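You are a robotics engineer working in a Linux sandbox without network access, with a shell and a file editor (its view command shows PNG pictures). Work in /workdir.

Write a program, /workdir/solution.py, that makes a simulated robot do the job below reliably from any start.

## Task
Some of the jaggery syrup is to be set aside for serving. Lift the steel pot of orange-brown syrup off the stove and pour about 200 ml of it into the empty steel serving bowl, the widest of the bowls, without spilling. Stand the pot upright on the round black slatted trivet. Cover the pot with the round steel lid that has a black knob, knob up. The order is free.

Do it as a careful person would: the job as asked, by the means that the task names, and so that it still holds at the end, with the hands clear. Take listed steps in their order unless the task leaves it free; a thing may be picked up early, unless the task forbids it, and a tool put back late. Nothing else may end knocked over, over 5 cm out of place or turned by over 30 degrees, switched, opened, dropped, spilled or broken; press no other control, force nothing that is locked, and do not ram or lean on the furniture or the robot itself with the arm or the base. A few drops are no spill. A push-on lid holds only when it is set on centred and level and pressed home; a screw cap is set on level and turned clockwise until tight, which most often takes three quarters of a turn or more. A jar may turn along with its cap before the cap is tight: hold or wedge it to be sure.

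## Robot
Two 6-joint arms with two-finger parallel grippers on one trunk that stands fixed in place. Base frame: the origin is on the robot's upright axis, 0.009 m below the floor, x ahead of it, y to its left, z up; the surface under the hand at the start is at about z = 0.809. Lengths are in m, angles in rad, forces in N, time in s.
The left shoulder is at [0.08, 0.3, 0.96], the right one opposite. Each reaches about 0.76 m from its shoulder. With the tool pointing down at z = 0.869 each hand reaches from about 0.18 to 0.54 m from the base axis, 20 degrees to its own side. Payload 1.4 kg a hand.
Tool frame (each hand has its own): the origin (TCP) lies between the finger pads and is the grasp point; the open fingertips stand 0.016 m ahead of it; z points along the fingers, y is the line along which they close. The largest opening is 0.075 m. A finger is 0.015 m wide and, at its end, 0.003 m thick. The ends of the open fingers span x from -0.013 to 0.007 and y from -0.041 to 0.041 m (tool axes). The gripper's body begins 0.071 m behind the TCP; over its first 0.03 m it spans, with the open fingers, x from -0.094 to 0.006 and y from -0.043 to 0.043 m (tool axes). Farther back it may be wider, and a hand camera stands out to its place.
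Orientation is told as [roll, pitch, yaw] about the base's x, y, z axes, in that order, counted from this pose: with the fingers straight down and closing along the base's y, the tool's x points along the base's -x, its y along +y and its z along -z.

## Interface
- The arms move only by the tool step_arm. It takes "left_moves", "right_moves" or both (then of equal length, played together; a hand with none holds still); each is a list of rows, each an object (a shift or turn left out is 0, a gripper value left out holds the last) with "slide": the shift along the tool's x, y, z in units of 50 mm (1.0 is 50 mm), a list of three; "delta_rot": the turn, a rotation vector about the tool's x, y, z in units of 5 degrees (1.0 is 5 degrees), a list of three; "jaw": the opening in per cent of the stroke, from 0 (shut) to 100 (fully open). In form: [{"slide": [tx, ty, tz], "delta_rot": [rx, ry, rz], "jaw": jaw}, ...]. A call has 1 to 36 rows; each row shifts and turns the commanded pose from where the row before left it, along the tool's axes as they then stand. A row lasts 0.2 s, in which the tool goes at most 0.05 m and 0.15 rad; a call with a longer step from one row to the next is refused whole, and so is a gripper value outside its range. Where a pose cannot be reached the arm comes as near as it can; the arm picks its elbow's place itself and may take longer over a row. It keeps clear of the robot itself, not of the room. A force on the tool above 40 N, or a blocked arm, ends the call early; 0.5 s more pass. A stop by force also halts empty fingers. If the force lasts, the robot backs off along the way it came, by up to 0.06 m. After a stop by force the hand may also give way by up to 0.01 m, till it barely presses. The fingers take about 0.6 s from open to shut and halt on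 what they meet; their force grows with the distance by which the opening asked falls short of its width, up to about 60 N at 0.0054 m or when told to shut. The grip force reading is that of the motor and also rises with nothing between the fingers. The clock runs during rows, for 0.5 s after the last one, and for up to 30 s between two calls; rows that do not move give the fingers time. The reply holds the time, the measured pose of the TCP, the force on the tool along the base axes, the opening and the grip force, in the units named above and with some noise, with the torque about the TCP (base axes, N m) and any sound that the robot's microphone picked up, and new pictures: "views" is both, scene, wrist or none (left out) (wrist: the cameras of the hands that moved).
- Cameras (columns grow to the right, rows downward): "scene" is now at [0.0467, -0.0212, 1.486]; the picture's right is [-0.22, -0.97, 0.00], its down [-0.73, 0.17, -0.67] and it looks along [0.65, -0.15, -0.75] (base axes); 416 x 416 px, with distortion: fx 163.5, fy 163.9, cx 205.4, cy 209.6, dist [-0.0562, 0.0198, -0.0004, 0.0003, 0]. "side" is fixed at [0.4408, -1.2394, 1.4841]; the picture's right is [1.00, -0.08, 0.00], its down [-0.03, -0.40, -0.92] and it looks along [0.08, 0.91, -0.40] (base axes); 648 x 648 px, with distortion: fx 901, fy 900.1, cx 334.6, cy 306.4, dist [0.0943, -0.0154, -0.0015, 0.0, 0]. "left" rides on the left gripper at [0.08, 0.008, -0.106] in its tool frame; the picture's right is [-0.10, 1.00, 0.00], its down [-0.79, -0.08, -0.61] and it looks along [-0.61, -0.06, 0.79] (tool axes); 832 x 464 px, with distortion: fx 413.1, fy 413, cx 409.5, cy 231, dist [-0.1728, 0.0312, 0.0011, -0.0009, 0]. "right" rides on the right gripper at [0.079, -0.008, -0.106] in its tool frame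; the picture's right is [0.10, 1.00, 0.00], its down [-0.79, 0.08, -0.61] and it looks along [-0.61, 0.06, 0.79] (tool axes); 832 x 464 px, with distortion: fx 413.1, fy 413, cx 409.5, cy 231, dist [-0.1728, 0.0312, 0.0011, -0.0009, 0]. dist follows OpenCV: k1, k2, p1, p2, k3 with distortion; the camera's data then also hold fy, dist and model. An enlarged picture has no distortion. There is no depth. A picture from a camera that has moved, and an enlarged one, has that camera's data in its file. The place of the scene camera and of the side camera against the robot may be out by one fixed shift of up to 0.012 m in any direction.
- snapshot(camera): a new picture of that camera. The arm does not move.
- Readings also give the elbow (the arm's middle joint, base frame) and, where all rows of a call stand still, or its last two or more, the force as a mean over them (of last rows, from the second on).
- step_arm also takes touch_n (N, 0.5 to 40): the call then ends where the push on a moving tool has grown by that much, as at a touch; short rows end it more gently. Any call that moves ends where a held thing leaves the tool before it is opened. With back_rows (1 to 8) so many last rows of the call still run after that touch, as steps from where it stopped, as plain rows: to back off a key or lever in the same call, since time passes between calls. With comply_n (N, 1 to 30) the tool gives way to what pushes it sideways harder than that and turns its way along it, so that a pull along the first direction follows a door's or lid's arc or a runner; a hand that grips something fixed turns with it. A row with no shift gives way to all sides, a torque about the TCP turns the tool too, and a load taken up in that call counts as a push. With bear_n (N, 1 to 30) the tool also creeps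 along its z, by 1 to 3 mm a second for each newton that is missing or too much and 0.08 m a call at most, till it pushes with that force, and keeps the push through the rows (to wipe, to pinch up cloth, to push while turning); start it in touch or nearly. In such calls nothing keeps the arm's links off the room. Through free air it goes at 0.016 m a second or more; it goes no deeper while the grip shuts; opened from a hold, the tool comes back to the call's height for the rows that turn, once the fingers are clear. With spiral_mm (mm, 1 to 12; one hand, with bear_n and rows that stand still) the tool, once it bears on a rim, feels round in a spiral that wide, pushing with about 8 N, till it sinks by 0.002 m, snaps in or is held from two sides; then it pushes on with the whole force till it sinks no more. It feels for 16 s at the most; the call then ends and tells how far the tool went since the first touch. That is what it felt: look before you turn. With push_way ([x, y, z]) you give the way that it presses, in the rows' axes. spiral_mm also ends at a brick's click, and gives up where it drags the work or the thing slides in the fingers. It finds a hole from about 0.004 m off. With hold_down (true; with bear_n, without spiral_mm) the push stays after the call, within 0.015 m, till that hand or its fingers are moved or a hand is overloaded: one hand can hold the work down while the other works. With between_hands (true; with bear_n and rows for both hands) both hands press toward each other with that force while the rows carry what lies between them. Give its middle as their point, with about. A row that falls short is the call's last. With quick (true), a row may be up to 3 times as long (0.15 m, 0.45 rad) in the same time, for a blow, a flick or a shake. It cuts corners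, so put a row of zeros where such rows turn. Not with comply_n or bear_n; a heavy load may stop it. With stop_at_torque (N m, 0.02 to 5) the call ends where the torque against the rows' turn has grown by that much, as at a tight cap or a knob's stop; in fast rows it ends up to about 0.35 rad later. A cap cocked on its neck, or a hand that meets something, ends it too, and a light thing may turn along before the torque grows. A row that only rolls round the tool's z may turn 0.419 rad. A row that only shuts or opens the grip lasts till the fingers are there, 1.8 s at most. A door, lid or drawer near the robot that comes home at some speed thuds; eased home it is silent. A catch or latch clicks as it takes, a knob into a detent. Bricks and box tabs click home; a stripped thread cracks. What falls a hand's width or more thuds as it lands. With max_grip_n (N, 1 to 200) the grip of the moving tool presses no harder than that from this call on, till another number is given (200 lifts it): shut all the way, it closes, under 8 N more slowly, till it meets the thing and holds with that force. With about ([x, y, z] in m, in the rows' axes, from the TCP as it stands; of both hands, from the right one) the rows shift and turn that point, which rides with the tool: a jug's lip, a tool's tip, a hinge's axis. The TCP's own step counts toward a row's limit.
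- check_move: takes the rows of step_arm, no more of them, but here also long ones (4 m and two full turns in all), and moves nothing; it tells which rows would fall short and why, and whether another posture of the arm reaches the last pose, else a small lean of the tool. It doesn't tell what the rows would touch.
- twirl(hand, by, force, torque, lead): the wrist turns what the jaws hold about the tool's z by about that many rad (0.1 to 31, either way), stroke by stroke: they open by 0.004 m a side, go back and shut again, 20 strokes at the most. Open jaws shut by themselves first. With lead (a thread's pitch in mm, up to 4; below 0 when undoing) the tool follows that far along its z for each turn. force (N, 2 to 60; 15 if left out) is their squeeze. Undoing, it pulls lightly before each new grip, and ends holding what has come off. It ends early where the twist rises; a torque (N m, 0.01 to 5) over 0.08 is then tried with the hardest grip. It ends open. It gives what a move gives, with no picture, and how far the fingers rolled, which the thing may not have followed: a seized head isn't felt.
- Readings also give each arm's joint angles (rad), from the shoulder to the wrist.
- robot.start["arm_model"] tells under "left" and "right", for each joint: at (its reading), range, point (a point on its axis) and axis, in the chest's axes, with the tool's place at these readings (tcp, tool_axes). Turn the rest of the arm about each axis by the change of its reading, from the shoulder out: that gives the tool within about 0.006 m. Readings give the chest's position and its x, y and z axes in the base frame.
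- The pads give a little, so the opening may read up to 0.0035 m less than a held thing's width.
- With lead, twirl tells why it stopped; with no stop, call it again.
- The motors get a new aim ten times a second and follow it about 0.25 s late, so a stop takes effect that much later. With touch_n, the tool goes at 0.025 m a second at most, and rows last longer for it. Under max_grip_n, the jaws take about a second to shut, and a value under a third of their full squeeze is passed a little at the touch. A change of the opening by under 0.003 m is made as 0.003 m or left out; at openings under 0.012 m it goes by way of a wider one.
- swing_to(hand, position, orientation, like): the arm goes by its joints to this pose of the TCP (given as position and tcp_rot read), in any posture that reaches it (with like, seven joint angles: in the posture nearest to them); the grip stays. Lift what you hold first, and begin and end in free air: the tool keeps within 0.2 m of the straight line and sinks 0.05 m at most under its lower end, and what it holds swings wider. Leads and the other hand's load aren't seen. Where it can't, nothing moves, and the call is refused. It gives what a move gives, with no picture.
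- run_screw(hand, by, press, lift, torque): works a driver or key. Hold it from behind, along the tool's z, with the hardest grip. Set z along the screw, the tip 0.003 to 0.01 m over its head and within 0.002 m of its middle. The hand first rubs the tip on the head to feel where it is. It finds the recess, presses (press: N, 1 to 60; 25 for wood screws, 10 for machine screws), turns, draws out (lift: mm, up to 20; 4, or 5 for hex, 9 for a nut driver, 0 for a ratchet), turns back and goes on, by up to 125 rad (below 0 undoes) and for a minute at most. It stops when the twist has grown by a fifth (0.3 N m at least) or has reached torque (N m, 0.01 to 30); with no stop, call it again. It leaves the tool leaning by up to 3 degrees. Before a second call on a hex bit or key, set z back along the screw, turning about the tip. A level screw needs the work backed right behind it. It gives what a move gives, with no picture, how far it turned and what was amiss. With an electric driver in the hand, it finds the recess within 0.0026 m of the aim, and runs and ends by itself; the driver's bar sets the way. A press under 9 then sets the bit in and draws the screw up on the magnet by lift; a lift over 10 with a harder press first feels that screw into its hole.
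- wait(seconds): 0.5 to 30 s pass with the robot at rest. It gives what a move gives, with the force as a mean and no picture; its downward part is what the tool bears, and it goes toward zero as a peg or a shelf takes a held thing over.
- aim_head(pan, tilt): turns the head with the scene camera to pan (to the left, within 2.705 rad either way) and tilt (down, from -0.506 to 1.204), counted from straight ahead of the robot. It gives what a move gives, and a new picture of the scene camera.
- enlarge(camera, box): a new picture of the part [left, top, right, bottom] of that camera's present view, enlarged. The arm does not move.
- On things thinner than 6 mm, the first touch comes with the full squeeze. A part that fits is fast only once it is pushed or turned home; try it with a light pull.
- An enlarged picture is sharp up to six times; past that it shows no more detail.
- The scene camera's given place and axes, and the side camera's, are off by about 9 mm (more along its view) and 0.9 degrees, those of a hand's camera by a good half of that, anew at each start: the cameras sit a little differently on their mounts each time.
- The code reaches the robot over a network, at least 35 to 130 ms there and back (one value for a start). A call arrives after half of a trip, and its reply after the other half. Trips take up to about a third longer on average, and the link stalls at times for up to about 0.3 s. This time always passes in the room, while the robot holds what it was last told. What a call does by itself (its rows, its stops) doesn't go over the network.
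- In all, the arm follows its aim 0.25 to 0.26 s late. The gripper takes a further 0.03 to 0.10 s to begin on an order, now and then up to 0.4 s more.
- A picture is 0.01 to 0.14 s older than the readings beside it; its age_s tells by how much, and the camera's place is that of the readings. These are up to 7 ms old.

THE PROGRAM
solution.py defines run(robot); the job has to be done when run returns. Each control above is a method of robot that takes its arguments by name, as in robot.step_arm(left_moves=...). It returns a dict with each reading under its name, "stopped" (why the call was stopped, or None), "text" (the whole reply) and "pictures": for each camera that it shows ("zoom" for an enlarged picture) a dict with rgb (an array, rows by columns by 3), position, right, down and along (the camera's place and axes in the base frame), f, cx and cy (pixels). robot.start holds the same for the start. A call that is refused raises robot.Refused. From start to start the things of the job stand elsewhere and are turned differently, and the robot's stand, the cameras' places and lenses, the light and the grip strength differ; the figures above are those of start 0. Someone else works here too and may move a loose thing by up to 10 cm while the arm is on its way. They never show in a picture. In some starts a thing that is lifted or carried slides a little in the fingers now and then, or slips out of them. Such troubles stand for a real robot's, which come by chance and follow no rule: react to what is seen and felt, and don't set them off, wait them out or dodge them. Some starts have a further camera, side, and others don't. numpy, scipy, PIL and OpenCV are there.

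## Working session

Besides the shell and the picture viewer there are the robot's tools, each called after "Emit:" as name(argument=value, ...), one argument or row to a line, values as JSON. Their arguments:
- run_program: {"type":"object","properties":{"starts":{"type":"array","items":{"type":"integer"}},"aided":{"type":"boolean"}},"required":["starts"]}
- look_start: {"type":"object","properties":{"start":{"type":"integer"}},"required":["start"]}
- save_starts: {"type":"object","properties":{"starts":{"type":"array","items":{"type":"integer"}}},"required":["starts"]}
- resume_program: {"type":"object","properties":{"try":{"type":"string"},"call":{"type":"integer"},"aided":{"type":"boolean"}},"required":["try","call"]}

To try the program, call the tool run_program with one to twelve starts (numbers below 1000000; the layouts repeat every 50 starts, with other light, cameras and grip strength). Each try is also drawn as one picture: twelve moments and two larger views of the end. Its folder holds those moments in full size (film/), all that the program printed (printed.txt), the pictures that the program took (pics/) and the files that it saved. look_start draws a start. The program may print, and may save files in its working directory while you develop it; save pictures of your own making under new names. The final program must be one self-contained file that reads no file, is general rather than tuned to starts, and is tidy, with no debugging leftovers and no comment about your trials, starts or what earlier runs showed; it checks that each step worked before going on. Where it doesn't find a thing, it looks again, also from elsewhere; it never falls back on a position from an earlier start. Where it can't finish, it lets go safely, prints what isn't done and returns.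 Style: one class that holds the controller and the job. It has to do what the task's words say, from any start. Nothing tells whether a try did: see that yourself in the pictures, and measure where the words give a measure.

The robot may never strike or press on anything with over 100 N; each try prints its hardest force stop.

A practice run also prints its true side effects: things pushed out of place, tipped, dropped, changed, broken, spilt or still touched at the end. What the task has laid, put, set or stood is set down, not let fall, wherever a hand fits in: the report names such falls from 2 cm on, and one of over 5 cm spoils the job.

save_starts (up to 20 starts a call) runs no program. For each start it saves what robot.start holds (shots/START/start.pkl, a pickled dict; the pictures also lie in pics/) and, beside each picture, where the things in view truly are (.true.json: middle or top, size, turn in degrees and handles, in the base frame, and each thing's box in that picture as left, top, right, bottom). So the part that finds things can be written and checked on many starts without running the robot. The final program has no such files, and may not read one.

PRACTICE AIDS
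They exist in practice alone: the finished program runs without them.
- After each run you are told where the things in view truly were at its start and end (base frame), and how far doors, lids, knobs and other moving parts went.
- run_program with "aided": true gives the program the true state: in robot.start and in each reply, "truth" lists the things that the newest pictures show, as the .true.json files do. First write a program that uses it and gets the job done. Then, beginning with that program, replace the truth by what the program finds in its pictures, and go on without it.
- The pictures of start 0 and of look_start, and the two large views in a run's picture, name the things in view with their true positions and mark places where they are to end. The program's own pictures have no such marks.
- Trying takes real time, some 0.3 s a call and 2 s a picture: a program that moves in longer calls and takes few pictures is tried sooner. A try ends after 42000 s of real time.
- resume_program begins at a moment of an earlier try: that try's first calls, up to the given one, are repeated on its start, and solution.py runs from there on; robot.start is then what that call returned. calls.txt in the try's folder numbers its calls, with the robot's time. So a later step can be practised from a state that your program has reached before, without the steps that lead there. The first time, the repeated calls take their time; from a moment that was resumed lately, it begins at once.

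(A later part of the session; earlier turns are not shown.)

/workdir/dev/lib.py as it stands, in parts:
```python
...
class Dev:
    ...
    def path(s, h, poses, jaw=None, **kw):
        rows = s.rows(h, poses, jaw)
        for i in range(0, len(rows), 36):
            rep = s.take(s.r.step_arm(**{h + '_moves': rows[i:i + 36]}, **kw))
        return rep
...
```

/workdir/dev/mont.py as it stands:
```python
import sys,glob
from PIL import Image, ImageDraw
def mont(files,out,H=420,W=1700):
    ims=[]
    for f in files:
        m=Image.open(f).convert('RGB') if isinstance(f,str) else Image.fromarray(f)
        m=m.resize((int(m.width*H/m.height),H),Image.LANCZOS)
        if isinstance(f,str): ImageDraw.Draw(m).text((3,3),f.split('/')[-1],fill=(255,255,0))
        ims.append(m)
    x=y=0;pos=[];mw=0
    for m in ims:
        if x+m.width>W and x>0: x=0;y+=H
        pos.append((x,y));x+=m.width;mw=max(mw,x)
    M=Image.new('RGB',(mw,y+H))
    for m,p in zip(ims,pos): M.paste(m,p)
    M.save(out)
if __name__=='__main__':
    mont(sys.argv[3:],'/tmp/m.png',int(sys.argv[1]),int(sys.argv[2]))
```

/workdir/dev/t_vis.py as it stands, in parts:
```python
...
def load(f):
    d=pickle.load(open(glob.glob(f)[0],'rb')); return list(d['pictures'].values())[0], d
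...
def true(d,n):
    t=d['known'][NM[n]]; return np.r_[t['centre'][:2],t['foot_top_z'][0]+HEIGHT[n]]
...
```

```bash
cd /workdir; cat dev/p2.py | tail -n +421; cat dev/hook.py; cat dev/mk.sh; cat dev/nopour.py; cat dev/sumr.py
```

```text
        self.track()
        self.set_down(centre, axes)

    def forget_load(self):
        self.grip = None
        self.arm.model[0] = self.arm.doubt[0] = self.arm.doubt[:, 0] = 0.0

    def withdraw(self, arm):
        """Eases the joints, so that the hand won't spring, opens it and backs it off."""
        last, arm.aim = arm.aim, self.pose(arm)
        arm.sliding = np.zeros(6)
        self.play(arm, rows_between(last, arm.aim))
        self.play(arm, [{"jaw": opening} for opening in (40, 55, 70, 80)])
        position, rotation = self.pose(arm)
        self.move(arm, (position - 0.042 * rotation[:, 2], rotation), 0.08)

    # The pot

    def take_pot(self):
        """Pinches the pot's flange, with the fingertips right up to its wall, and lifts it tipped
        back. A pot at the very end of the arm's reach is first drawn a little nearer."""
        pot = self.find("pot", self.burner[2], self.counter_height + HEIGHT["trivet"]).centre
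        self.arm = arm = self.arms[0]

        def merit(azimuth):
            room = min(joints_for(arm, pot_grasp(pot - back * heading(azimuth), azimuth))[1] for back in (0, 0.07))
            return min(room, 22) - 5 * abs(azimuth - bearing(pot - arm.shoulder))

        azimuth = max(np.arange(-90, 91, 2) * DEG, key=merit)
        if merit(azimuth) < -30 or pot[0] < ROBOT_DISTANCE + 0.03:
            raise RuntimeError("the pot is out of reach")
        self.raise_hand(arm, bearing(pot - arm.shoulder))
        position, rotation = pot_grasp(pot, azimuth)
        self.move(arm, (position + rotation @ [0.04, 0, -0.08] + 0.05 * UP, rotation), 0.2)
        centre, skew = self.sight(arm, "pot", pot)
        position, rotation = pot_grasp(centre, azimuth)
        self.set_jaw(arm, 50)
        self.settle(arm, (position - 0.035 * rotation[:, 2], skew @ rotation))
        if not self.still_there("pot"):
            raise RuntimeError("the pot is not where it was")
        self.move(arm, (position, skew @ rotation), 0.06, free=False)
        if joints_for(arm, (position, skew @ rotation))[0][2] < ELBOW_STRAIGHT + 0.5:
            self.set_jaw(arm, 0)
            position = position - 0.022 * heading(azimuth)
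            self.move(arm, (self.pose(arm)[0] - 0.022 * heading(azimuth), skew @ rotation), 0.04, free=False)
        self.set_jaw(arm, 16)
        self.move(arm, (position + 0.007 * heading(azimuth), skew @ rotation), 0.04, free=False)
        self.grasp(arm, "pot", azimuth)
        pot = self.held_pose()[0]
        self.take_weight()
        self.bring(*self.carried(standing_pose(pot + 0.015 * UP, azimuth, GRIPS["pot"].tipped)[0], azimuth), 0.012, 0.08)

    def hold_pot_clear(self):
        """Has the pot well in hand before its burner, where it hides neither bowl nor trivet."""
        if self.grip is None:
            self.take_pot()
        if self.hold_is_poor() and self.poured < ENOUGH_ML:
            self.put_back()
            raise RuntimeError("the pot slid in the fingers")
        azimuth = bearing(self.burner - self.arm.shoulder)
        place = self.arm.shoulder + EASY_REACH * heading(azimuth)
        if apart(self.held_pose()[0], place) > 0.02:
            self.carry_over(place, azimuth)

    def find_bowl(self):
        if not self.still_there("bowl", least=0.6):
            self.find("bowl", self.counter_height)
        return self.things["bowl"]

    def bowl_is_filled(self):
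        if self.pour_tilt > 0:
            if self.grip:
                self.hold_pot_clear()
            bowl = self.find_bowl()
            self.poured = syrup_in(self.close_up(bowl.centre, 0.11), bowl) or self.poured
        return self.poured > ENOUGH_ML

    def pour(self):
        """Pours from the right of the bowl, so that the head sees the bowl's far wall."""
        self.hold_pot_clear()
        bowl = self.find_bowl()
        azimuth = self.best_azimuth(
            lambda a: [ready_pose(bowl.centre + 0.06 * UP, a)] + [pouring_pose(bowl.centre, a, t * DEG) for t in (25, 45)],
            bearing(bowl.centre - self.head_view["position"]) - 18 * DEG)
        ready = self.carried(ready_pose(bowl.centre, azimuth)[0], azimuth)
        self.carry_over(ready[0], azimuth)
        self.bring(*ready, 0.012)
        try:
            self.tip_till_full(bowl, azimuth)
        finally:
            if self.grip:
                self.tip_back(bowl, azimuth, ready)

    def tip_till_full(self, bowl, azimuth):
        """Tips the pot by ever smaller steps. While no level shows, the weight lost stands in for it."""
        full_weight = self.arm.model[0] + SYRUP_N_PER_ML * self.poured
        self.pour_tilt = max(self.pour_tilt, np.interp(self.arm.model[0], *SAFE_TILTS) * DEG)
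        while self.poured < WANTED_ML - 13:
            if self.pour_tilt > 75 * DEG:
                raise RuntimeError("no more syrup comes")
            if self.hold_is_poor():
                raise RuntimeError("the pot slid in the fingers")
            centre, axes = pouring_pose(bowl.centre, azimuth, self.pour_tilt)
            self.move(self.arm, self.tool_for(centre, axes), 0.08)
            pic = self.close_up(0.6 * centre + 0.4 * bowl.centre, 0.18)
            if not self.still_there("bowl", pic):
                raise RuntimeError("the bowl is not where it was")
            self.track(pic)
            weighed = (full_weight - self.arm.model[0]) / SYRUP_N_PER_ML
            self.poured = syrup_in(pic, bowl) or max(self.poured, weighed)
            self.pour_tilt += np.clip((WANTED_ML - self.poured - 18) / 70, 0.4, 2.0) * DEG

    def tip_back(self, bowl, azimuth, ready):
        """Ends the flow, lets the lip drip off over the bowl, and rights the pot."""
        self.pour_tilt -= 2 * DEG
        self.move(self.arm, self.tool_for(*pouring_pose(bowl.centre, azimuth, 0.68 * self.pour_tilt)))
        self.readings = self.robot.wait(seconds=3)
        self.move(self.arm, self.tool_for(*ready))

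    def stand_pot(self):
        """Sets the pot on the trivet: a little off the middle where the stove or the robot is close,
        and far edge first where the hand has too little room to come down level."""
        self.hold_pot_clear()
        trivet = self.find("trivet", self.counter_height).centre
        place = trivet + HEIGHT["pot"] * UP
        before_stove = self.burner[0] - self.stove_distance
        place[0] += np.clip(np.clip(place[0], ROBOT_DISTANCE, before_stove) - place[0], -0.025, 0.01)
        liked = bearing(place - self.arm.shoulder) + 0.3
        for tipped in np.arange(0, -9, -2) * DEG:
            azimuth = self.best_azimuth(lambda a: [standing_pose(place, a, tipped)], liked)
            if self.room_for(*standing_pose(place, azimuth, tipped)) > 2:
                break
        over = np.array([max(place[0], before_stove - 0.02), place[1], place[2] + 0.18])
        self.carry_over(over, self.best_azimuth(lambda a: [(over, rim_axes(a, GRIPS["pot"].tipped))], azimuth))
        if self.seen_elsewhere("trivet"):
            raise RuntimeError("the trivet is not where it was")
        self.move(self.arm, self.tool_for(*self.carried(place + 0.075 * UP, azimuth)))
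        self.bring(*standing_pose(place + 0.022 * UP, azimuth, tipped / 2), 0.005)
        self.set_down(*standing_pose(place, azimuth, min(tipped, math.asin(self.held_pose()[1][2, 0]))))
        self.stove_distance += 0.008

    def pot_stands(self):
        if self.grip:
            return False
        trivet = self.things["trivet"].centre
        pot = self.find("pot", trivet[2], self.burner[2])
        return (apart(pot.centre, trivet) < 0.035 and lean(pot.normal) < 2.5 * DEG
                and abs(pot.centre[2] - HEIGHT["pot"] - trivet[2]) < 0.01)

    # The lid

    def take_lid(self, pot):
        """Takes the lid by its knob, as steeply as the arm can both here and over the pot. If it was
        shifted, it may lie under something, and is first drawn back toward its free place."""
        lid = self.find("lid", self.counter_height, pot[2]).centre

        def merit(option):
            arm, dip = option
            poses = [lid_grasp(at, bearing(at - arm.shoulder), dip) for at in (lid + 0.04 * UP, pot + 0.06 * UP)]
            camera_room = 1000 * (apart(poses[0][0] + poses[0][1] @ HAND_CAMERA, pot) - 0.115)
            room = min(*(joints_for(arm, pose)[1] for pose in poses), camera_room, 15)
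            return room + dip + 25 * (arm.hand == "left" and room > -10)

        self.arm, dip = max(((arm, dip * DEG) for arm in self.arms for dip in range(45, 61)), key=merit)
        if merit((self.arm, dip)) < -25:
            raise RuntimeError("the lid is out of reach")
        arm, azimuth = self.arm, bearing(lid - self.arm.shoulder)
        self.raise_hand(arm, azimuth)
        centre, skew = lid, np.eye(3)
        for height in (0.08, 0.04):
            position, rotation = lid_grasp(centre, azimuth, dip)
            self.move(arm, (position + height * UP - 0.015 * heading(azimuth), skew @ rotation), 0.15)
            centre, skew = self.sight(arm, "lid", centre)
        position, rotation = lid_grasp(centre, azimuth, dip)
        self.set_jaw(arm, 70)
        self.move(arm, (position, skew @ rotation), 0.06, free=False)
        self.grasp(arm, "lid", azimuth)
        lid = self.held_pose()[0]
        free = lid + (self.lid_place - lid) * [0.8, 0.8, 0] * (apart(lid, self.lid_place) < 0.12)
        self.take_weight()
        self.move(arm, self.tool_for(free + 0.012 * UP, rim_axes(azimuth)), 0.08)
        self.bring(np.r_[free[:2], max(lid[2], pot[2]) + 0.045] - 0.02 * heading(azimuth), rim_axes(azimuth), 0.012)

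    def cover_pot(self):
        pot = self.things["pot"]
        if self.grip is None:
            self.take_lid(pot.centre)
        axes = rim_axes(bearing(pot.centre - self.arm.shoulder))
        self.bring(pot.centre + 0.045 * UP + [-0.03, -0.17 * self.arm.side, 0], axes, 0.015)
        if not self.still_there("pot", least=0.45):
            pot = self.find("pot", pot.centre[2] - HEIGHT["pot"])
        self.bring(pot.centre + 0.04 * UP, axes, 0.005)
        self.move(self.arm, self.tool_for(pot.centre + 0.02 * UP, axes), 0.06)
        self.set_down(pot.centre + 0.004 * UP, axes)

    def lid_sits(self):
        if self.grip:
            return False
        pot = self.things["pot"].centre
        lid = self.find("lid", self.counter_height, pot[2])
        return apart(lid.centre, pot) < 0.007 and lean(lid.normal) < 2 * DEG

    # The job

    def attempt(self, step, is_done, tries):
        """Runs a step till a look with clear hands shows it done; gives the trouble if it never is."""
        trouble = None
        for tries_left in range(tries, -1, -1):
            try:
                if self.grip is None:
                    self.park(self.arm)
                if is_done():
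                    return None
                if tries_left:
                    step()
                    trouble = "the outcome does not look right"
            except (RuntimeError, self.robot.Refused) as error:
                trouble = str(error)
        return trouble

    def run(self):
        steps = (("find the things", self.survey, lambda: self.burner is not None),
                 ("pour the syrup", self.pour, self.bowl_is_filled),
                 ("stand the pot on the trivet", self.stand_pot, self.pot_stands),
                 ("cover the pot", self.cover_pot, self.lid_sits))
        for done, (_, step, is_done) in enumerate(steps):
            trouble = self.attempt(step, is_done, 6)
            if trouble:
                self.attempt(self.put_back, lambda: self.grip is None, 2)
                print(f"Not done, as {trouble}: {', '.join(name for name, _, _ in steps[done:])}.")
                return
        print(f"Done: about {self.poured:.0f} ml are in the bowl, and the covered pot stands on the trivet.")


def run(robot):
    SyrupServer(robot).run()


# ---- development hook
import pickle, traceback
np.set_printoptions(precision=4, suppress=True, linewidth=220)
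_G = SimpleNamespace(truth={}, fresh=set(), n=0, calls=0, srv=None)
_NAMES = {'pot': 'steel pot', 'bowl': 'steel serving bowl', 'trivet': 'trivet', 'lid': 'steel pot lid'}
def _true(name):
    t = _G.truth.get(_NAMES[name])
    return f" TRUE {t['centre']} tilt {t.get('tilt')} yaw {t.get('yaw')} {t.get('foot_top_z')}" if t and _NAMES[name] in _G.fresh else ''
class _Proxy:
    def __init__(s, r): s.r = r; s.start = r.start; s.Refused = r.Refused
    def __getattr__(s, k):
        def f(**a):
            _G.calls += 1
            rep = getattr(s.r, k)(**a)
            if rep.get('pictures'):
                _G.fresh = set()
                for t in rep.get('truth') or []: _G.truth[t['name']] = t; _G.fresh.add(t['name'])
            snd = [l for l in rep.get('text', '').split('\n') if 'sound' in l or 'heard' in l or 'short' in l or 'slid' in l]
            if rep.get('stopped') or snd: print('   !!', _G.calls, k, rep.get('stopped'), snd)
            return rep
        return f
_fit = fit_rim
def fit_rim(pic, name, centre, *a, **k):
    r = _fit(pic, name, centre, *a, **k)
    print(f'  #{_G.calls} fit {name} {r.centre} d {np.round((r.centre - centre) * 1000)} n {np.round(np.degrees(np.arcsin(r.normal[:2])), 1)} lean {lean(r.normal) / DEG:.1f} seen {r.seen:.2f}' + _true(name))
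    pickle.dump(dict(pic=pic, name=name, centre=centre, a=a, k=k, r=r, truth={n: _G.truth[n] for n in _G.fresh}), open(f'f{_G.calls:03d}_{name}.pkl', 'wb'))
    return r
_syr = syrup_in
def syrup_in(pic, bowl):
    v = _syr(pic, bowl); print(f'  #{_G.calls} SYRUP', v and round(v), 'tilt', round(_G.srv.pour_tilt / DEG, 1), 't', _G.srv.readings['time_s'], 'W', round(_G.srv.arm.model[0], 2)); return v
_off = camera_offset
def camera_offset(pic, pose):
    v = _off(pic, pose); print('  cam offset', v); return v
_move = SyrupServer.move
def _mv(self, arm, pose, *a, **k):
    try: _move(self, arm, pose, *a, **k)
    finally:
        p, R = self.pose(arm); q, room = joints_for(arm, pose); L = self.readings
        print(f"    #{_G.calls} mv {arm.hand[0]} t{L['time_s']} to {np.round(pose[0], 3)} room {room:.0f} err {np.round((p - pose[0]) * 1000)} dq {np.round((joints_for(arm, (p, R))[0] - q) / DEG, 1)} s {np.round(arm.sliding).astype(int)} W {arm.model[0]:.1f} F {L[arm.hand + '_ft_force']} gap {self.gap(arm)}")
SyrupServer.move = _mv
_track = SyrupServer.track
def _tr(self, pic=None):
    ok = _track(self, pic); print(f'  DROOP {self.grip.name} {self.droop() / DEG:.0f} gap {self.gap(self.arm)} force', self.readings[self.arm.hand + '_grip_force']); return ok
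SyrupServer.track = _tr
def _wrap(n):
    f = getattr(SyrupServer, n)
    def g(self, *a, **k):
        print('>>', n, '#', _G.calls, [x for x in a if isinstance(x, (str, float))])
        try: return f(self, *a, **k)
        except Exception as e: print('XX', n, repr(e)); raise
    setattr(SyrupServer, n, g)
for _n in ('survey', 'take_pot', 'grasp', 'take_weight', 'pour', 'stand_pot', 'set_down', 'withdraw', 'cover_pot', 'park', 'carry_over', 'put_back', 'tip_back', 'take_lid'):
    if hasattr(SyrupServer, _n): _wrap(_n)
def run(robot):
    import sys
    out = sys.stdout; sys.stdout = open('log.txt', 'w')
    try:
        _G.srv = SyrupServer(_Proxy(robot)); _G.srv.run()
        for a in _G.srv.arms: print('model', a.hand, np.round(a.model, 2))
    except Exception: print(traceback.format_exc())
    sys.stdout.close(); sys.stdout = out
    import re
    T = re.sub(r'(?<=\S) +', ' ', re.sub(r'\.(?=[ \]])', '', open('log.txt').read())).replace('[ ', '[').replace(' ]', ']'); open('log.txt', 'w').write(T); L = T.split('\n')
    print('\n'.join([l for l in L if l[:2] in ('XX', 'Do', 'No', 'Tr') or '!!' in l or 'Error' in l][-8:]))
cd /workdir/dev; if [ "$1" = final ]; then cat p1.py p2.py > ../solution.py; else cat p1.py p2.py hook.py $1 > ../solution.py; fi; python3 -m py_compile ../solution.py

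def _nop(self, bowl, azimuth): self.poured = 200.0; self.pour_tilt = 25 * DEG
SyrupServer.tip_till_full = _nop
import sys,re,glob
for d in sys.argv[1:]:
    L=open(d+'/log.txt').read().split('\n'); print('==',d.split('/')[-1],'|',[l[:22] for l in L if l[:4] in('Done','Not ')])
    ph=''; seen={}; sy=[]; pr=[]; bad=[]
    for l in L:
        if l.startswith('>> ') and l.split()[1] in('survey','take_pot','pour','stand_pot','cover_pot','take_weight'): ph=l.split()[1][:6]
        m=re.search(r'fit (\w+).*seen ([\d.]+)',l)
        if m: seen.setdefault(ph+':'+m[1],[]).append(float(m[2]))
        m=re.search(r'SYRUP (\w+) tilt ([\d.]+).*W ([\d.]+)',l)
        if m and m[2]!='0.0': sy.append(f'{float(m[2]):.0f}:{m[1][:3]}')
        if l.startswith('XX') or '!!' in l or 'offset None' in l: bad.append(l[:90])
        m=re.search(r'DROOP pot (\S+) gap 0.00(\d+)',l)
        if m: pr.append(f'{m[1]}/{m[2]}')
    print('   syrup',' '.join(sy[-3:]),'| droop',' '.join(pr))
    print('   seen',' '.join(f'{k}={min(v):.2f}' for k,v in seen.items() if min(v)<.7))
    if bad: print('   BAD',len(bad),bad[0])
```

```bash
cd /workdir; for s in 53 8; do echo == $s; grep -n -A40 '>> take_pot' runs/027_start$s/log.txt | head -42 | cut -c1-230; done
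```

```text
== 53
13:>> take_pot # 14 []
14-  #16 fit pot [0.7506 -0.0022 1.0233] d [-1 -0 -0] n [0 0.1] lean 0.1 seen 0.85 TRUE [0.763, 0.018, 0.988] tilt 0 yaw -88.0 [0.951, 1.026]
15-    #18 mv l t25.3 to [0.5 0.108 1.15] room 56 err [0 0 -0] dq [-0.2 -0.1 0.4 -0.5 -0.3 0.2] s [1 1 -1 -1 0 1] W 0.0 F [-1.6, 1.4, -0.4] gap 0.075
16-  cam offset [0.0016 -0.0052 -0.0051]
17-    #20 mv l t30.0 to [0.614 0.103 1.086] room 23 err [-1 -2 -2] dq [0.3 0.1 -0.1 0.3 0.2 -0.1] s [1 1 1 -1 -1 -1] W 0.0 F [-0.5, -0.1, 2.2] gap 0.075
18-  #21 fit pot [0.7705 0.0165 1.0097] d [20 19 -14] n [1.6 0.1] lean 1.6 seen 0.62 TRUE [0.763, 0.018, 0.988] tilt 0 yaw -88.0 [0.951, 1.026]
19-    #23 mv l t33.7 to [0.66 0.067 1.019] room 24 err [-0 -0 2] dq [-0 -0.1 0.2 -0.4 -0.1 -0.1] s [1 1 -1 -1 1 1] W 0.0 F [-7.8, 4.7, -0.3] gap 0.038
20-  #24 fit pot [0.7506 -0.0022 1.0233] d [0 -0 0] n [0 0.1] lean 0.1 seen 0.79 TRUE [0.763, 0.018, 0.988] tilt 0 yaw -88.0 [0.951, 1.026]
21-    #25 mv l t36.4 to [0.691 0.053 1.013] room 24 err [0 1 3] dq [-0.1 -0.2 -0 -0 -0.1 0] s [0 1 -1 1 1 1] W 0.0 F [-6.2, 2.0, 0.0] gap 0.038
22-    #27 mv l t39.5 to [0.698 0.05 1.013] room 24 err [-0 1 0] dq [0 -0.1 -0.4 1.1 0.6 0.1] s [1 1 -1 1 1 1] W 0.0 F [-6.7, 3.7, -0.3] gap 0.012
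23->> grasp # 27 ['pot', np.float64(-0.4188790204786391)]
24-  #29 fit pot [0.7598 -0.0053 1.0233] d [9 -3 0] n [0 0.1] lean 0.1 seen 0.54 TRUE [0.771, 0.015, 0.989] tilt 0 yaw -90.0 [0.951, 1.027]
25->> take_weight # 29 []
26-    #30 mv l t42.9 to [0.698 0.051 1.023] room 24 err [2 2 5] dq [-0.1 0.1 -0.2 -1.1 0.5 0.2] s [1 -1 -1 1 1 1] W 8.5 F [7.6, -3.8, -10.9] gap 0.0029
27-    #31 mv l t46.1 to [0.679 0.06 1.022] room 17 err [-0 -1 -2] dq [0.1 -0.1 -0 0.8 -0 -0] s [1 1 1 -1 -1 -1] W 8.8 F [0.9, 0.2, -5.4] gap 0.0034
28-  #32 fit pot [0.7353 0.0022 1.0411] d [8 -5 -12] n [-10.5 4.8] lean 11.6 seen 0.90 TRUE [0.753, 0.019, 1.008] tilt 12 yaw -91.0 [0.947, 1.068]
29-  DROOP pot 6 gap 0.0034 force 50.0
30-    #33 mv l t48.5 to [0.672 0.064 1.025] room 8 err [0 1 2] dq [-0.1 -0.1 -0 -0 -0.1 -0.1] s [-1 1 1 -1 -1 -1] W 8.7 F [0.4, -0.6, -5.7] gap 0.0034
31-  #34 fit pot [0.7262 0.0066 1.0573] d [-1 -3 -1] n [-16.4 7.3] lean 18.0 seen 0.83 TRUE [0.747, 0.021, 1.026] tilt 19 yaw -92.0 [0.953, 1.098]
32-  DROOP pot 6 gap 0.0034 force 50.0
33->> carry_over # 34 [-0.4125588374501378]
34-    #35 mv l t50.2 to [0.672 0.065 1.053] room 12 err [0 1 10] dq [-0.1 -0.2 -0.6 -0.7 -0.1 0.2] s [-1 -1 -1 1 -1 -1] W 8.5 F [-0.4, 0.5, -11.1] gap 0.0034
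35-    #36 mv l t51.8 to [0.638 0.081 1.053] room 6 err [1 1 -5] dq [-0 0.7 -0 -0.5 0.2 0] s [1 -1 1 -1 1 -1] W 8.4 F [7.0, -3.7, -11.7] gap 0.0033
36-  #37 fit pot [0.692 0.0211 1.0778] d [-1 -3 -0] n [-16.3 7.4] lean 18.0 seen 0.83 TRUE [0.712, 0.035, 1.046] tilt 18 yaw -95.0 [0.975, 1.118]
37-  DROOP pot 6 gap 0.0033 force 50.0
38-  #38 fit bowl [0.4003 -0.2236 0.8593] d [0 -0 -0] n [0 -0] lean 0.0 seen 0.98 TRUE [0.417, -0.213, 0.834] tilt 0 yaw 150.0 [0.806, 0.861]
39->> carry_over # 38 [np.float64(-0.4591487918274184)]
40-   !! 39 step_arm stopped in row 22 (left hand): the held thing left the tool; the commanded pose is now the measured one []
41-    #39 mv l t57.4 to [0.342 -0.253 1.053] room 8 err [28 20 59] dq [-4 -3.2 0.1 -8.2 -6.9 -0] s [1 1 -1 -1 1 -1] W 0.0 F [0.0, 0.1, -0.4] gap 0.0
42-XX carry_over RuntimeError('the load left the fingers')
43-XX pour RuntimeError('the load left the fingers')
44->> park # 39 []
45->> pour # 40 []
46:>> take_pot # 40 []
47-  #42 fit pot [0.3663 -0.2659 0.8794] d [10 -6 -15] n [0.1 0.1] lean 0.1 seen 0.93 TRUE [0.383, -0.255, 0.843] tilt 0 yaw -95.0 [0.806, 0.881]
48-XX take_pot RuntimeError('the pot is out of reach')
49-XX pour RuntimeError('the pot is out of reach')
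50->> park # 42 []
51->> pour # 43 []
52:>> take_pot # 43 []
53-  #45 fit pot [0.3663 -0.2659 0.8793] d [4 -6 -15] n [0.1 0.1] lean 0.2 seen 0.93 TRUE [0.383, -0.255, 0.843] tilt 0 yaw -95.0 [0.806, 0.881]
54-XX take_pot RuntimeError('the pot is out of reach')
== 8
13:>> take_pot # 14 []
14-  #16 fit pot [0.7373 -0.0972 1.0104] d [-3 1 -0] n [-0 0.1] lean 0.1 seen 0.87 TRUE [0.748, -0.098, 0.986] tilt 0 yaw -91.0 [0.949, 1.023]
15-    #18 mv l t26.3 to [0.474 0.057 1.15] room 56 err [-1 1 -2] dq [0 -0 0.2 0.4 0.2 0.2] s [1 1 -1 -1 1 1] W 0.0 F [-2.0, 1.5, -2.0] gap 0.0751
16-  cam offset [-0.0027 0.0057 -0.0025]
17-    #20 mv l t31.0 to [0.612 0.021 1.073] room 23 err [-1 -1 3] dq [0.1 -0.2 0.1 -0.3 -0 0.1] s [1 1 -1 -1 -1 -1] W 0.0 F [-4.4, 3.3, -1.1] gap 0.0751
18-  #21 fit pot [0.7468 -0.1029 1.0127] d [9 -6 2] n [2.3 2.1] lean 3.1 seen 0.71 TRUE [0.748, -0.098, 0.986] tilt 0 yaw -91.0 [0.949, 1.023]
19-    #23 mv l t34.9 to [0.642 -0.039 1.019] room 27 err [0 1 -1] dq [-0.2 -0.1 0.2 0.1 -0.5 -0.6] s [1 1 -1 1 1 1] W 0.0 F [-1.6, 0.7, 0.8] gap 0.0381
20-  #24 fit pot [0.7374 -0.0973 1.0104] d [0 -0 0] n [-0 0.1] lean 0.1 seen 0.85 TRUE [0.748, -0.098, 0.986] tilt 0 yaw -91.0 [0.949, 1.023]
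21-    #25 mv l t37.7 to [0.672 -0.056 1.013] room 27 err [0 2 2] dq [-0 -0.2 0.2 -0.4 0.4 0] s [-1 1 -1 1 1 1] W 0.0 F [-7.3, 3.7, 0.2] gap 0.0381
22-    #27 mv l t41.3 to [0.678 -0.06 1.013] room 27 err [-0 2 2] dq [-0 -0.4 0 0.4 0.5 0.2] s [-1 1 -1 1 -1 -1] W 0.0 F [-9.0, 4.9, -0.4] gap 0.0119
23->> grasp # 27 ['pot', np.float64(-0.5235987755982988)]
24-  #29 fit pot [0.7427 -0.1005 1.0104] d [5 -3 0] n [-0 0.1] lean 0.1 seen 0.68 TRUE [0.753, -0.1, 0.986] tilt 0 yaw -91.0 [0.949, 1.024]
25->> take_weight # 29 []
26-    #30 mv l t44.8 to [0.679 -0.058 1.021] room 27 err [1 -1 6] dq [0 -0.1 -0.2 -0.8 -0.1 0.2] s [-1 -1 -1 1 -1 -1] W 8.5 F [5.9, -4.5, -9.8] gap 0.003
27-    #31 mv l t48.0 to [0.66 -0.047 1.02] room 22 err [0 0 0] dq [0.1 0.2 -0.1 -0.4 0.4 0.4] s [1 1 1 -1 1 -1] W 8.6 F [0.6, -0.5, -6.4] gap 0.0032
28-  #32 fit pot [0.7225 -0.0835 1.0311] d [7 -0 -13] n [-11.2 6] lean 12.7 seen 0.86 TRUE [0.741, -0.088, 1.008] tilt 13 yaw -91.0 [0.944, 1.072]
29-  DROOP pot 6 gap 0.0032 force 50.2
30-    #33 mv l t50.2 to [0.655 -0.048 1.024] room 14 err [0 0 2] dq [-0 -0 -0.1 -0.2 0 -0.1] s [1 1 1 -1 -1 -1] W 8.4 F [1.9, -0.3, -6.2] gap 0.0032
31-  #34 fit pot [0.7147 -0.0835 1.0452] d [0 0 -1] n [-15.7 9.1] lean 18.2 seen 0.82 TRUE [0.735, -0.09, 1.024] tilt 19 yaw -92.0 [0.949, 1.098]
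32-  DROOP pot 6 gap 0.0032 force 49.9
33->> carry_over # 34 [-0.5304002753050509]
34-    #35 mv l t52.0 to [0.655 -0.047 1.052] room 18 err [1 -1 -1] dq [0 0.9 -0.8 -0.7 0 0] s [1 -1 -1 1 -1 -1] W 8.1 F [0.0, 0.4, -11.6] gap 0.0032
35-    #36 mv l t53.8 to [0.595 -0.013 1.052] room 6 err [0 1 1] dq [-0.1 -0.1 0.1 -0.2 -0 0.1] s [1 -1 1 -1 0 -1] W 8.1 F [5.8, -3.5, -11.0] gap 0.0032
36-  #37 fit pot [0.6549 -0.0482 1.0715] d [-0 0 0] n [-15 8.8] lean 17.5 seen 0.83 TRUE [0.676, -0.054, 1.049] tilt 18 yaw -93.0 [0.976, 1.122]
37-  DROOP pot 6 gap 0.0032 force 50.2
38-  #38 fit bowl [0.4052 -0.3824 0.8477] d [-0 -0 -0] n [0 -0] lean 0.0 seen 0.99 TRUE [0.418, -0.386, 0.831] tilt 0 yaw 110.0 [0.804, 0.859]
39->> carry_over # 38 [np.float64(-1.131392883623084)]
40-    #39 mv l t58.3 to [0.319 -0.381 1.051] room 19 err [-2 -0 -3] dq [0.2 0.2 0.2 -0.1 0.4 -0.1] s [1 1 -1 1 1 -1] W 8.1 F [-3.0, 12.0, -7.2] gap 0.0035
41-  #40 fit pot [0.3448 -0.4555 1.0649] d [5 -4 -2] n [-7.8 16.3] lean 18.2 seen 0.94 TRUE [0.36, -0.468, 1.042] tilt 18 yaw -127.0 [0.968, 1.115]
42-  DROOP pot 6 gap 0.0035 force 50.0
43-    #41 mv l t60.9 to [0.314 -0.377 0.971] room 12 err [1 1 -6] dq [-0 0.1 0.4 0.3 0.3 0.3] s [1 1 1 -1 1 1] W 8.4 F [-1.1, 3.7, -5.7] gap 0.0035
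44-  #42 fit pot [0.344 -0.4494 0.9798] d [1 1 0] n [-7.1 15.4] lean 17.0 seen 0.91 TRUE [0.359, -0.461, 0.956] tilt 17 yaw -127.0 [0.885, 1.028]
45-  DROOP pot 6 gap 0.0035 force 49.8
46->> tip_back # 42 [np.float64(-1.131392883623084)]
47-    #43 mv l t63.5 to [0.307 -0.379 0.967] room 15 err [-0 0 -2] dq [-0.1 0.1 0.4 -0.6 -0.5 0.1] s [1 -1 1 1 -1 1] W 8.3 F [1.5, -6.5, -11.4] gap 0.0035
48-    #45 mv l t69.5 to [0.313 -0.378 0.97] room 11 err [1 1 2] dq [-0.1 -0.2 0.2 -0.2 0 -0.1] s [-1 1 -1 -1 -1 -1] W 8.2 F [-4.0, 14.7, -3.1] gap 0.0035
49->> carry_over # 45 [-0.5304002753050509]
50-    #46 mv l t71.7 to [0.314 -0.378 1.053] room 17 err [1 1 -1] dq [-0.1 -0.2 0.3 0.1 0 -0] s [-1 -1 -1 1 -1 0] W 8.3 F [-2.2, 4.4, -12.4] gap 0.0038
51-   !! 47 step_arm stopped in row 8 (left hand): the held thing left the tool; the commanded pose is now the measured one []
52-    #47 mv l t74.5 to [0.59 -0.01 1.053] room 5 err [-170 -212 163] dq [25.5 6.7 -29.3 -3.9 2.4 -2] s [-1 -1 1 -1 -1 1] W 0.0 F [-0.7, 0.6, 0.1] gap 0.0
53-XX carry_over RuntimeError('the load left the fingers')
--
```

```bash
cd /workdir; python3 dev/sumr.py runs/027_* runs/026_*; ls runs | tr '\n' ' '; cat runs/027_start53/calls.txt | sed -n 20,42p | cut -c1-250
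```

```text
== 027_start53 | ['Not done, as the pot i']
   syrup  | droop 6/34 6/34 6/33
   seen take_p:pot=0.54
   BAD 13    !! 39 step_arm stopped in row 22 (left hand): the held thing left the tool; the command
== 027_start68 | ['Done: about 200 ml are']
   syrup 23:Non | droop 1/26 4/29 4/29 4/29 4/31 5/31 5/31 2/31 3/31 3/31
   seen survey:trivet=0.13 take_p:pot=0.54 stand_:trivet=0.12 cover_:lid=0.58
== 027_start7 | ['Done: about 200 ml are']
   syrup 23:Non | droop 4/29 4/29 4/29 3/31 3/31 4/31 2/31 14/51
   seen take_p:pot=0.65 stand_:trivet=0.28 stand_:pot=0.41 cover_:lid=0.56
   BAD 4 XX grasp RuntimeError('the fingers missed the lid')
== 027_start8 | ['Done: about 200 ml are']
   syrup 23:Non | droop 6/32 6/32 6/32 6/35 6/35 2/3 3/3 3/3 2/3
   seen take_p:pot=0.68 take_w:bowl=0.12 take_w:trivet=0.38 cover_:lid=0.63
   BAD 8    !! 47 step_arm stopped in row 8 (left hand): the held thing left the tool; the commande
== 027_start9 | ['Done: about 200 ml are']
   syrup 23:Non | droop 4/29 4/29 4/29 3/29 3/29 4/29 3/29 3/29 3/29
   seen take_p:pot=0.35 stand_:trivet=0.28 cover_:lid=0.66
== 026_start51 | ['Done: about 202 ml are']
   syrup 38:184 39:193 37:202 | droop 
   seen take_p:pot=0.39 stand_:trivet=0.34 cover_:lid=0.15
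== 026_start53 | ['Not done, as the pot i']
   syrup  | droop 
   seen take_p:pot=0.19
   BAD 14    !! 32 step_arm stopped in row 6 (left hand): the held thing left the tool; the commande
== 026_start55 | ['Done: about 200 ml are']
   syrup 38:174 38:191 37:200 | droop 
   seen take_p:pot=0.62 take_p:bowl=0.69 stand_:trivet=0.46 cover_:lid=0.62
   BAD 4    !! 111 step_arm stopped in row 6 (left hand): the held thing left the tool; the command
== 026_start56 | ['Done: about 202 ml are']
   syrup 38:181 39:188 37:202 | droop 
   seen take_p:pot=0.63 stand_:trivet=0.40 cover_:lid=0.67
== 026_start61 | ['Not done, as the pot i']
   syrup 39:183 39:190 38:209 | droop 
   seen take_p:pot=0.40 stand_:trivet=0.17 stand_:pot=0.49
   BAD 10 XX stand_pot RuntimeError('the trivet is not where it was')
== 026_start62 | ['Done: about 204 ml are']
   syrup 39:186 39:191 38:204 | droop 
   seen take_p:pot=0.45 stand_:trivet=0.27 cover_:lid=0.09
== 026_start66 | ['Done: about 200 ml are']
   syrup 38:186 39:188 37:200 | droop 
   seen take_p:pot=0.60 stand_:trivet=0.48 cover_:lid=0.61
== 026_start68 | ['Not done, as the pot i']
   syrup 39:179 39:191 38:209 | droop 
   seen survey:trivet=0.11 take_p:pot=0.58 take_p:bowl=0.59 stand_:trivet=0.03 cover_:lid=0.57 cover_:pot=0.05
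   BAD 7 XX stand_pot RuntimeError('the trivet is not where it was')
== 026_start72 | ['Done: about 200 ml are']
   syrup 38:183 39:188 37:200 | droop 
   seen take_p:pot=0.48 take_p:bowl=0.30 stand_:trivet=0.33 cover_:lid=0.60
== 026_start74 | ['Done: about 218 ml are']
   syrup 39:183 39:198 38:218 | droop 
   seen take_p:pot=0.50 take_p:bowl=0.67 stand_:trivet=0.43 cover_:lid=0.55
== 026_start75 | ['Done: about 202 ml are']
   syrup 39:181 39:193 37:202 | droop 
   seen take_p:pot=0.39 stand_:trivet=0.41 cover_:lid=0.56
== 026_start77 | ['Done: about 204 ml are']
   syrup 39:186 39:193 38:204 | droop 
   seen take_p:pot=0.47 stand_:trivet=0.59 stand_:pot=0.21 cover_:lid=0.62
003_start2 004_start2 005_start2 006_start2 007_start0 007_start1 007_start3 007_start4 007_start5 007_start6 007_start7 007_start8 008_start0 008_start2 009_start0 009_start1 009_start11 009_start3 009_start4 009_start5 009_start6 009_start7 010_start1 010_start2 011_start10 011_start11 011_start2 011_start3 011_start4 011_start5 011_start6 011_start7 011_start8 011_start9 012_start12 012_start13 012_start14 012_start7 012_start8 012_start9 013_start9 014_start9 015_start9 016_start9 017_start10 018_start9 019_start9 020_start13 020_start17 020_start2 020_start20 020_start23 020_start7 020_start8 020_start9 021_start20 022_start15 022_start20 022_start21 022_start23 022_start28 022_start4 023_start15 023_start21 024_start20 025_start0 025_start11 025_start19 025_start20 025_start21 025_start28 026_start51 026_start53 026_start55 026_start56 026_start61 026_start62 026_start66 026_start68 026_start72 026_start74 026_start75 026_start77 027_start53 027_start68 027_start7 027_start8 027_start9 20 30.0 s step_arm
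21 30.0 s snapshot
22 31.4 s step_arm
23 33.7 s step_arm
24 33.7 s enlarge
25 36.4 s step_arm
26 37.5 s step_arm
27 39.5 s step_arm
28 40.6 s step_arm
29 40.7 s enlarge
30 42.9 s step_arm
31 46.1 s step_arm
32 46.2 s enlarge
33 48.5 s step_arm
34 48.5 s enlarge
35 50.2 s step_arm
36 51.8 s step_arm
37 51.9 s enlarge
38 52.1 s enlarge
39 57.4 s step_arm
40 60.4 s swing_to
41 61.4 s aim_head
42 62.2 s enlarge
```

```bash
cd /workdir; ls runs/027_start9 runs/027_start9/film runs/027_start9/pics | tr '\n' ' ' | cut -c1-2500; echo; cat runs/027_start53/printed.txt | cut -c1-300 | tail -5; cat dev/show.py; ls dev shots | tr '\n' ' '
```

```text
runs/027_start9: calls.txt f006_bowl.pkl f008_lid.pkl f010_trivet.pkl f012_pot.pkl f016_pot.pkl f021_pot.pkl f025_pot.pkl f030_pot.pkl f033_pot.pkl f035_pot.pkl f038_pot.pkl f039_bowl.pkl f041_pot.pkl f043_pot.pkl f049_pot.pkl f050_bowl.pkl f053_trivet.pkl f055_pot.pkl f056_trivet.pkl f059_pot.pkl f061_pot.pkl f070_pot.pkl f073_lid.pkl f075_lid.pkl f079_lid.pkl f081_lid.pkl f085_lid.pkl f089_lid.pkl f091_lid.pkl f092_pot.pkl f094_lid.pkl f104_lid.pkl film film.png log.txt pics printed.txt solution.py  runs/027_start9/film: 00_0s.png 01_10s.png 02_17s.png 03_31s.png 04_50s.png 05_70s.png 06_86s.png 07_105s.png 08_112s.png 09_126s.png 10_152s.png 11_162s.png  runs/027_start9/pics: 000_left.json 000_left.png 000_right.json 000_right.png 000_scene.json 000_scene.png 000_side.json 000_side.png 006_scene.json 006_scene.png 007_zoom.json 007_zoom.png 008_scene.json 008_scene.png 009_zoom.json 009_zoom.png 010_scene.json 010_scene.png 011_zoom.json 011_zoom.png 012_scene.json 012_scene.png 013_zoom.json 013_zoom.png 016_scene.json 016_scene.png 017_zoom.json 017_zoom.png 021_left.json 021_left.png 023_left.json 023_left.png 028_zoom.json 028_zoom.png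 034_zoom.json 034_zoom.png 038_zoom.json 038_zoom.png 041_zoom.json 041_zoom.png 044_zoom.json 044_zoom.png 045_zoom.json 045_zoom.png 048_zoom.json 048_zoom.png 050_zoom.json 050_zoom.png 059_zoom.json 059_zoom.png 060_zoom.json 060_zoom.png 061_zoom.json 061_zoom.png 062_scene.json 062_scene.png 063_zoom.json 063_zoom.png 065_zoom.json 065_zoom.png 066_zoom.json 066_zoom.png 070_zoom.json 070_zoom.png 072_zoom.json 072_zoom.png 083_scene.json 083_scene.png 084_zoom.json 084_zoom.png 086_scene.json 086_scene.png 087_zoom.json 087_zoom.png 088_scene.json 088_scene.png 089_zoom.json 089_zoom.png 094_left.json 094_left.png 096_left.json 096_left.png 101_zoom.json 101_zoom.png 106_zoom.json 106_zoom.png 108_zoom.json 108_zoom.png 109_zoom.json 109_zoom.png 112_zoom.json 112_zoom.png 123_scene.json 123_scene.png 124_zoom.json 124_zoom.png 

XX take_pot RuntimeError('the pot is out of reach')
XX pour RuntimeError('the pot is out of reach')
XX take_pot RuntimeError('the pot is out of reach')
XX pour RuntimeError('the pot is out of reach')
Not done, as the pot is out of reach: pour the syrup, stand the pot on the trivet, cover the pot.
import sys,pickle,glob; sys.path[:0]=['/workdir/dev']
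import numpy as np, cv2
from mont import mont
exec(open('/workdir/dev/p1.py').read())
def draw(f):
    d=pickle.load(open(f,'rb')); im=np.ascontiguousarray(d['pic']['rgb']).copy()
    if 'r' in d:
        r=d['r']
        for u in project(d['pic'],r.centre+circle(CIRCLES[d['name']][0][0],r.normal,0,30)): cv2.circle(im,(int(round(u[0])),int(round(u[1]))),1,(0,255,0),-1)
    cv2.putText(im,f.split('runs/')[-1][:-4],(3,14),0,.45,(255,255,0),1); return im
if __name__=='__main__':
    mont([draw(f) for f in sys.argv[2:]],'/tmp/m.png',int(sys.argv[1]),1700)
dev: bodymap.py e1.py e2.py e3.py e4.py ed.py exp_body.py exp_col.py exp_lid.py exp_sing.py geo.py hook.py lay.py lev.py lib.py mk.sh mont.py names.py nopour.py p1.py p1_v1.py p1_v2.py p1_v3.py p2.py p2_v1.py p2_v2.py p2_v3.py plan.py plan2.py plan3.py plan4.py plan5.py show.py sumr.py t_ik.py t_k.py t_vis.py t_w.py t_w2.py  shots: 0 1 10 11 12 13 14 15 16 17 18 19 2 20 21 22 23 24 25 26 27 28 29 3 4 5 6 7 8 9 
```

```bash
cd /workdir; cat dev/mont.py; python3 -c "
import sys; sys.path[:0]=['dev']
import cv2
from mont import mont
d='runs/027_start9/'
rd=lambda f: cv2.imread(d+f)[...,::-1].copy()
print(rd('film/11_162s.png').shape)
mont([rd('pics/021_left.png'),rd('pics/023_left.png'),rd('pics/000_left.png'),rd('pics/000_right.png')],'/tmp/m.png',464,1700)"; python3 -c "
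import json; j=json.load(open('/workdir/shots/9/pics/000_scene.true.json')); 
for t in (j if isinstance(j,list) else j.get('things',j)): print(t)" | cut -c1-330
```

```text
import sys,glob
from PIL import Image, ImageDraw
def mont(files,out,H=420,W=1700):
    ims=[]
    for f in files:
        m=Image.open(f).convert('RGB') if isinstance(f,str) else Image.fromarray(f)
        m=m.resize((int(m.width*H/m.height),H),Image.LANCZOS)
        if isinstance(f,str): ImageDraw.Draw(m).text((3,3),f.split('/')[-1],fill=(255,255,0))
        ims.append(m)
    x=y=0;pos=[];mw=0
    for m in ims:
        if x+m.width>W and x>0: x=0;y+=H
        pos.append((x,y));x+=m.width;mw=max(mw,x)
    M=Image.new('RGB',(mw,y+H))
    for m,p in zip(ims,pos): M.paste(m,p)
    M.save(out)
if __name__=='__main__':
    mont(sys.argv[3:],'/tmp/m.png',int(sys.argv[1]),int(sys.argv[2]))
(400, 640, 3)
{'name': 'steel pot', 'centre': [0.769, -0.045, 0.984], 'size': [0.18, 0.18, 0.074], 'yaw': -96.0, 'tilt': 0, 'foot_top_z': [0.947, 1.021], 'box': [228, 146, 274, 183]}
{'name': 'steel serving bowl', 'centre': [0.44, -0.184, 0.829], 'size': [0.128, 0.128, 0.055], 'yaw': 102.0, 'tilt': 0, 'foot_top_z': [0.802, 0.856], 'box': [263, 241, 301, 275]}
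{'name': 'trivet', 'centre': [0.421, 0.014, 0.81], 'size': [0.153, 0.153, 0.015], 'yaw': 180.0, 'tilt': 0, 'foot_top_z': [0.802, 0.817], 'box': [204, 241, 246, 279]}
{'name': 'steel pot lid', 'centre': [0.436, 0.307, 0.815], 'size': [0.184, 0.179, 0.027], 'yaw': -166.0, 'tilt': 0, 'foot_top_z': [0.802, 0.829], 'handles': [[0.436, 0.307, 0.824]], 'box': [126, 226, 174, 268]}
{'name': 'rear burner knob', 'centre': [0.597, -0.254, 0.857], 'handles': [[0.588, -0.253, 0.857]], 'moves': 'turns', 'axis': [-0.99, 0.1, 0.0], 'pivot': [0.608, -0.255, 0.857], 'now': 0.0, 'shut_open': [0.0, 170.0], 'box': [291, 218, 302, 228]}
{'name': 'wire strainer', 'centre': [0.651, 0.331, 0.826], 'size': [0.278, 0.106, 0.049], 'yaw': -93.0, 'tilt': 0, 'foot_top_z': [0.802, 0.851], 'box': [145, 189, 189, 208]}
{'name': 'left burner knob', 'centre': [0.614, -0.09, 0.857], 'handles': [[0.605, -0.089, 0.857]], 'moves': 'turns', 'axis': [-0.99, 0.1, 0.0], 'pivot': [0.625, -0.091, 0.857], 'now': 0.0, 'shut_open': [0.0, 170.0], 'box': [250, 210, 260, 220]}
{'name': 'pot tongs', 'centre': [0.741, 0.226, 0.807], 'size': [0.245, 0.037, 0.015], 'yaw': -88.0, 'tilt': 1, 'foot_top_z': [0.798, 0.817], 'box': [162, 193, 213, 197]}
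{'name': 'pan support', 'centre': [0.723, -0.493, 0.926], 'size': [0.172, 0.172, 0.041], 'yaw': -96.0, 'tilt': 0, 'foot_top_z': [0.905, 0.947]}
{'name': 'burner head', 'centre': [0.723, -0.493, 0.919], 'size': [0.066, 0.066, 0.021], 'yaw': -96.0, 'tilt': 0, 'foot_top_z': [0.909, 0.93]}
{'name': 'tongs arm', 'centre': [0.759, 0.212, 0.809], 'moves': 'turns', 'axis': [-0.02, -0.02, -1.0], 'pivot': [0.746, 0.163, 0.802], 'now': 9.0, 'shut_open': [0.0, 32.0], 'box': [166, 186, 212, 199]}
{'name': 'pressure cooker', 'centre': [0.693, -0.549, 1.005], 'size': [0.423, 0.238, 0.116], 'yaw': -118.0, 'tilt': 0, 'foot_top_z': [0.947, 1.063], 'handles': [[0.629, -0.67, 1.039]], 'box': [331, 149, 418, 205]}
```

View /tmp/m.png

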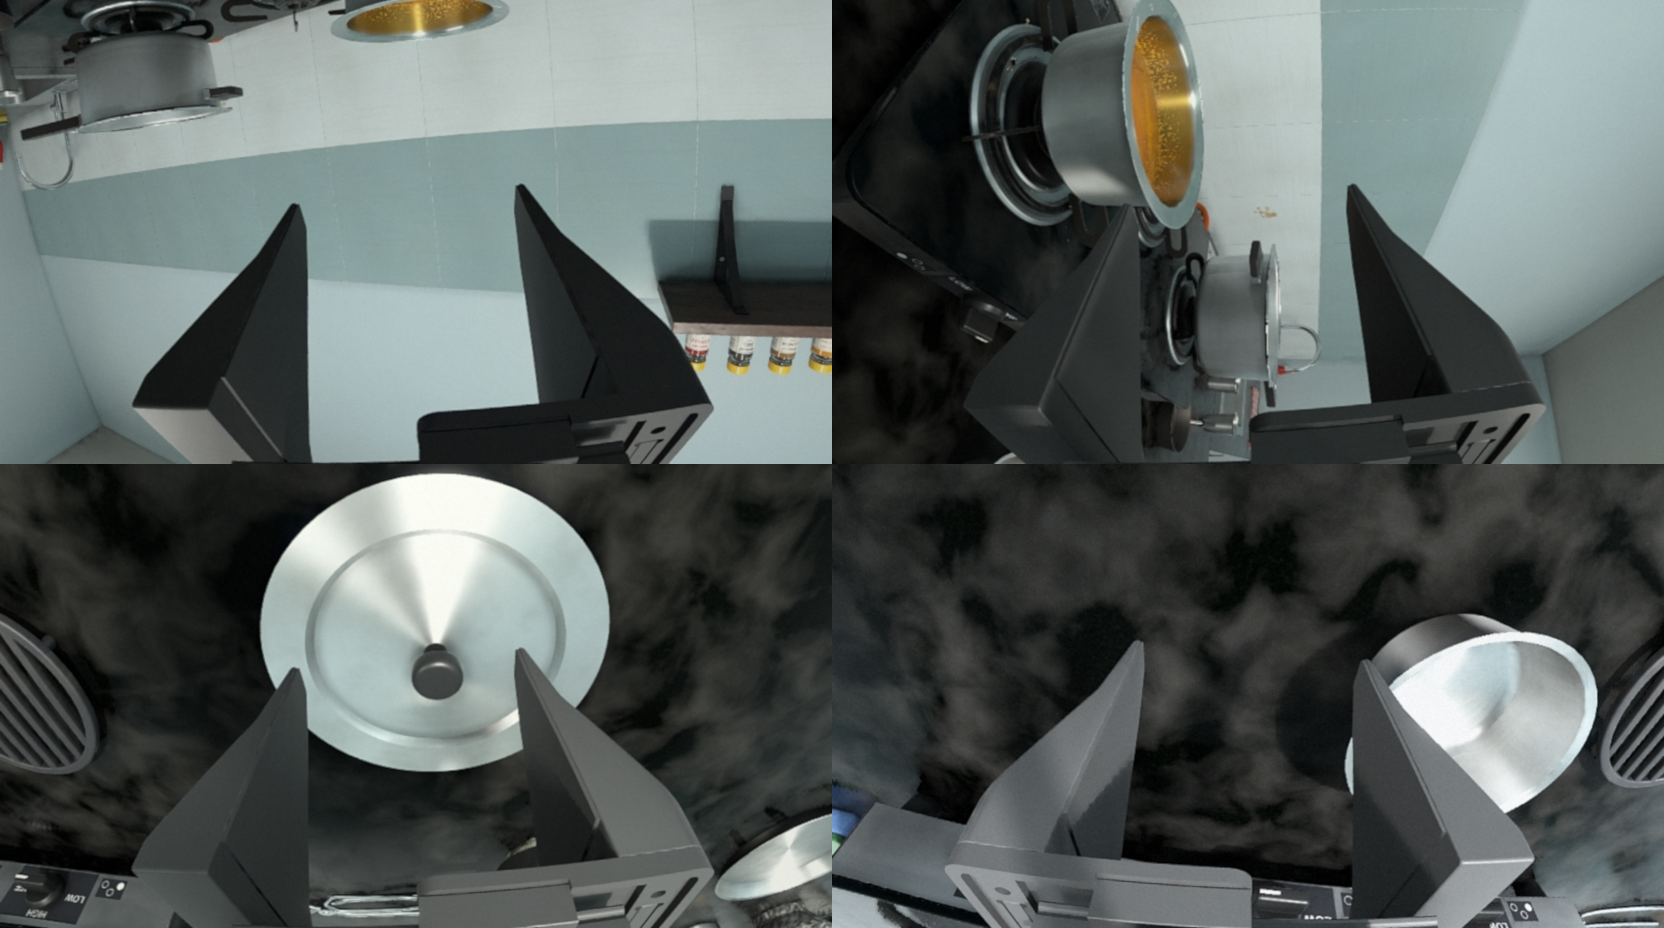

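```bash
cd /workdir; python3 -c "
import sys; sys.path[:0]=['dev']
import cv2,glob
from mont import mont
rd=lambda f: cv2.imread(f)[...,::-1].copy()
ims=[]
for d in ('027_start9','027_start53','027_start68','027_start7'):
    f=sorted(glob.glob('runs/'+d+'/pics/0[2]*_left.png'))[1]
    ims.append(rd(f)[0:260,100:420])
for d in ('027_start9','027_start53','027_start68','027_start7'):
    f=sorted(glob.glob('runs/'+d+'/pics/*_scene.png'))[-1]
    ims.append(rd(f)[125:205,180:280])
mont(ims,'/tmp/m.png',335,1700)"; grep -h -A3 'pan support' shots/*/pics/000_side.true.json | head -5 | cut -c1-200
```

```text
{"time_s": 0.0, "things": [{"name": "steel pot", "centre": [0.76, -0.116, 0.991], "size": [0.18, 0.18, 0.074], "yaw": -92.0, "tilt": 0, "foot_top_z": [0.954, 1.028], "box": [437, 263, 573, 356]}, {"na
--
{"time_s": 0.0, "things": [{"name": "steel pot", "centre": [0.759, -0.069, 0.987], "size": [0.18, 0.18, 0.074], "yaw": -92.0, "tilt": 0, "foot_top_z": [0.95, 1.024], "box": [71, 209, 194, 287]}, {"nam
--
{"time_s": 0.0, "things": [{"name": "steel pot", "centre": [0.772, -0.013, 0.985], "size": [0.18, 0.18, 0.074], "yaw": -93.0, "tilt": 0, "foot_top_z": [0.948, 1.022], "box": [69, 313, 211, 393]}, {"na
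```

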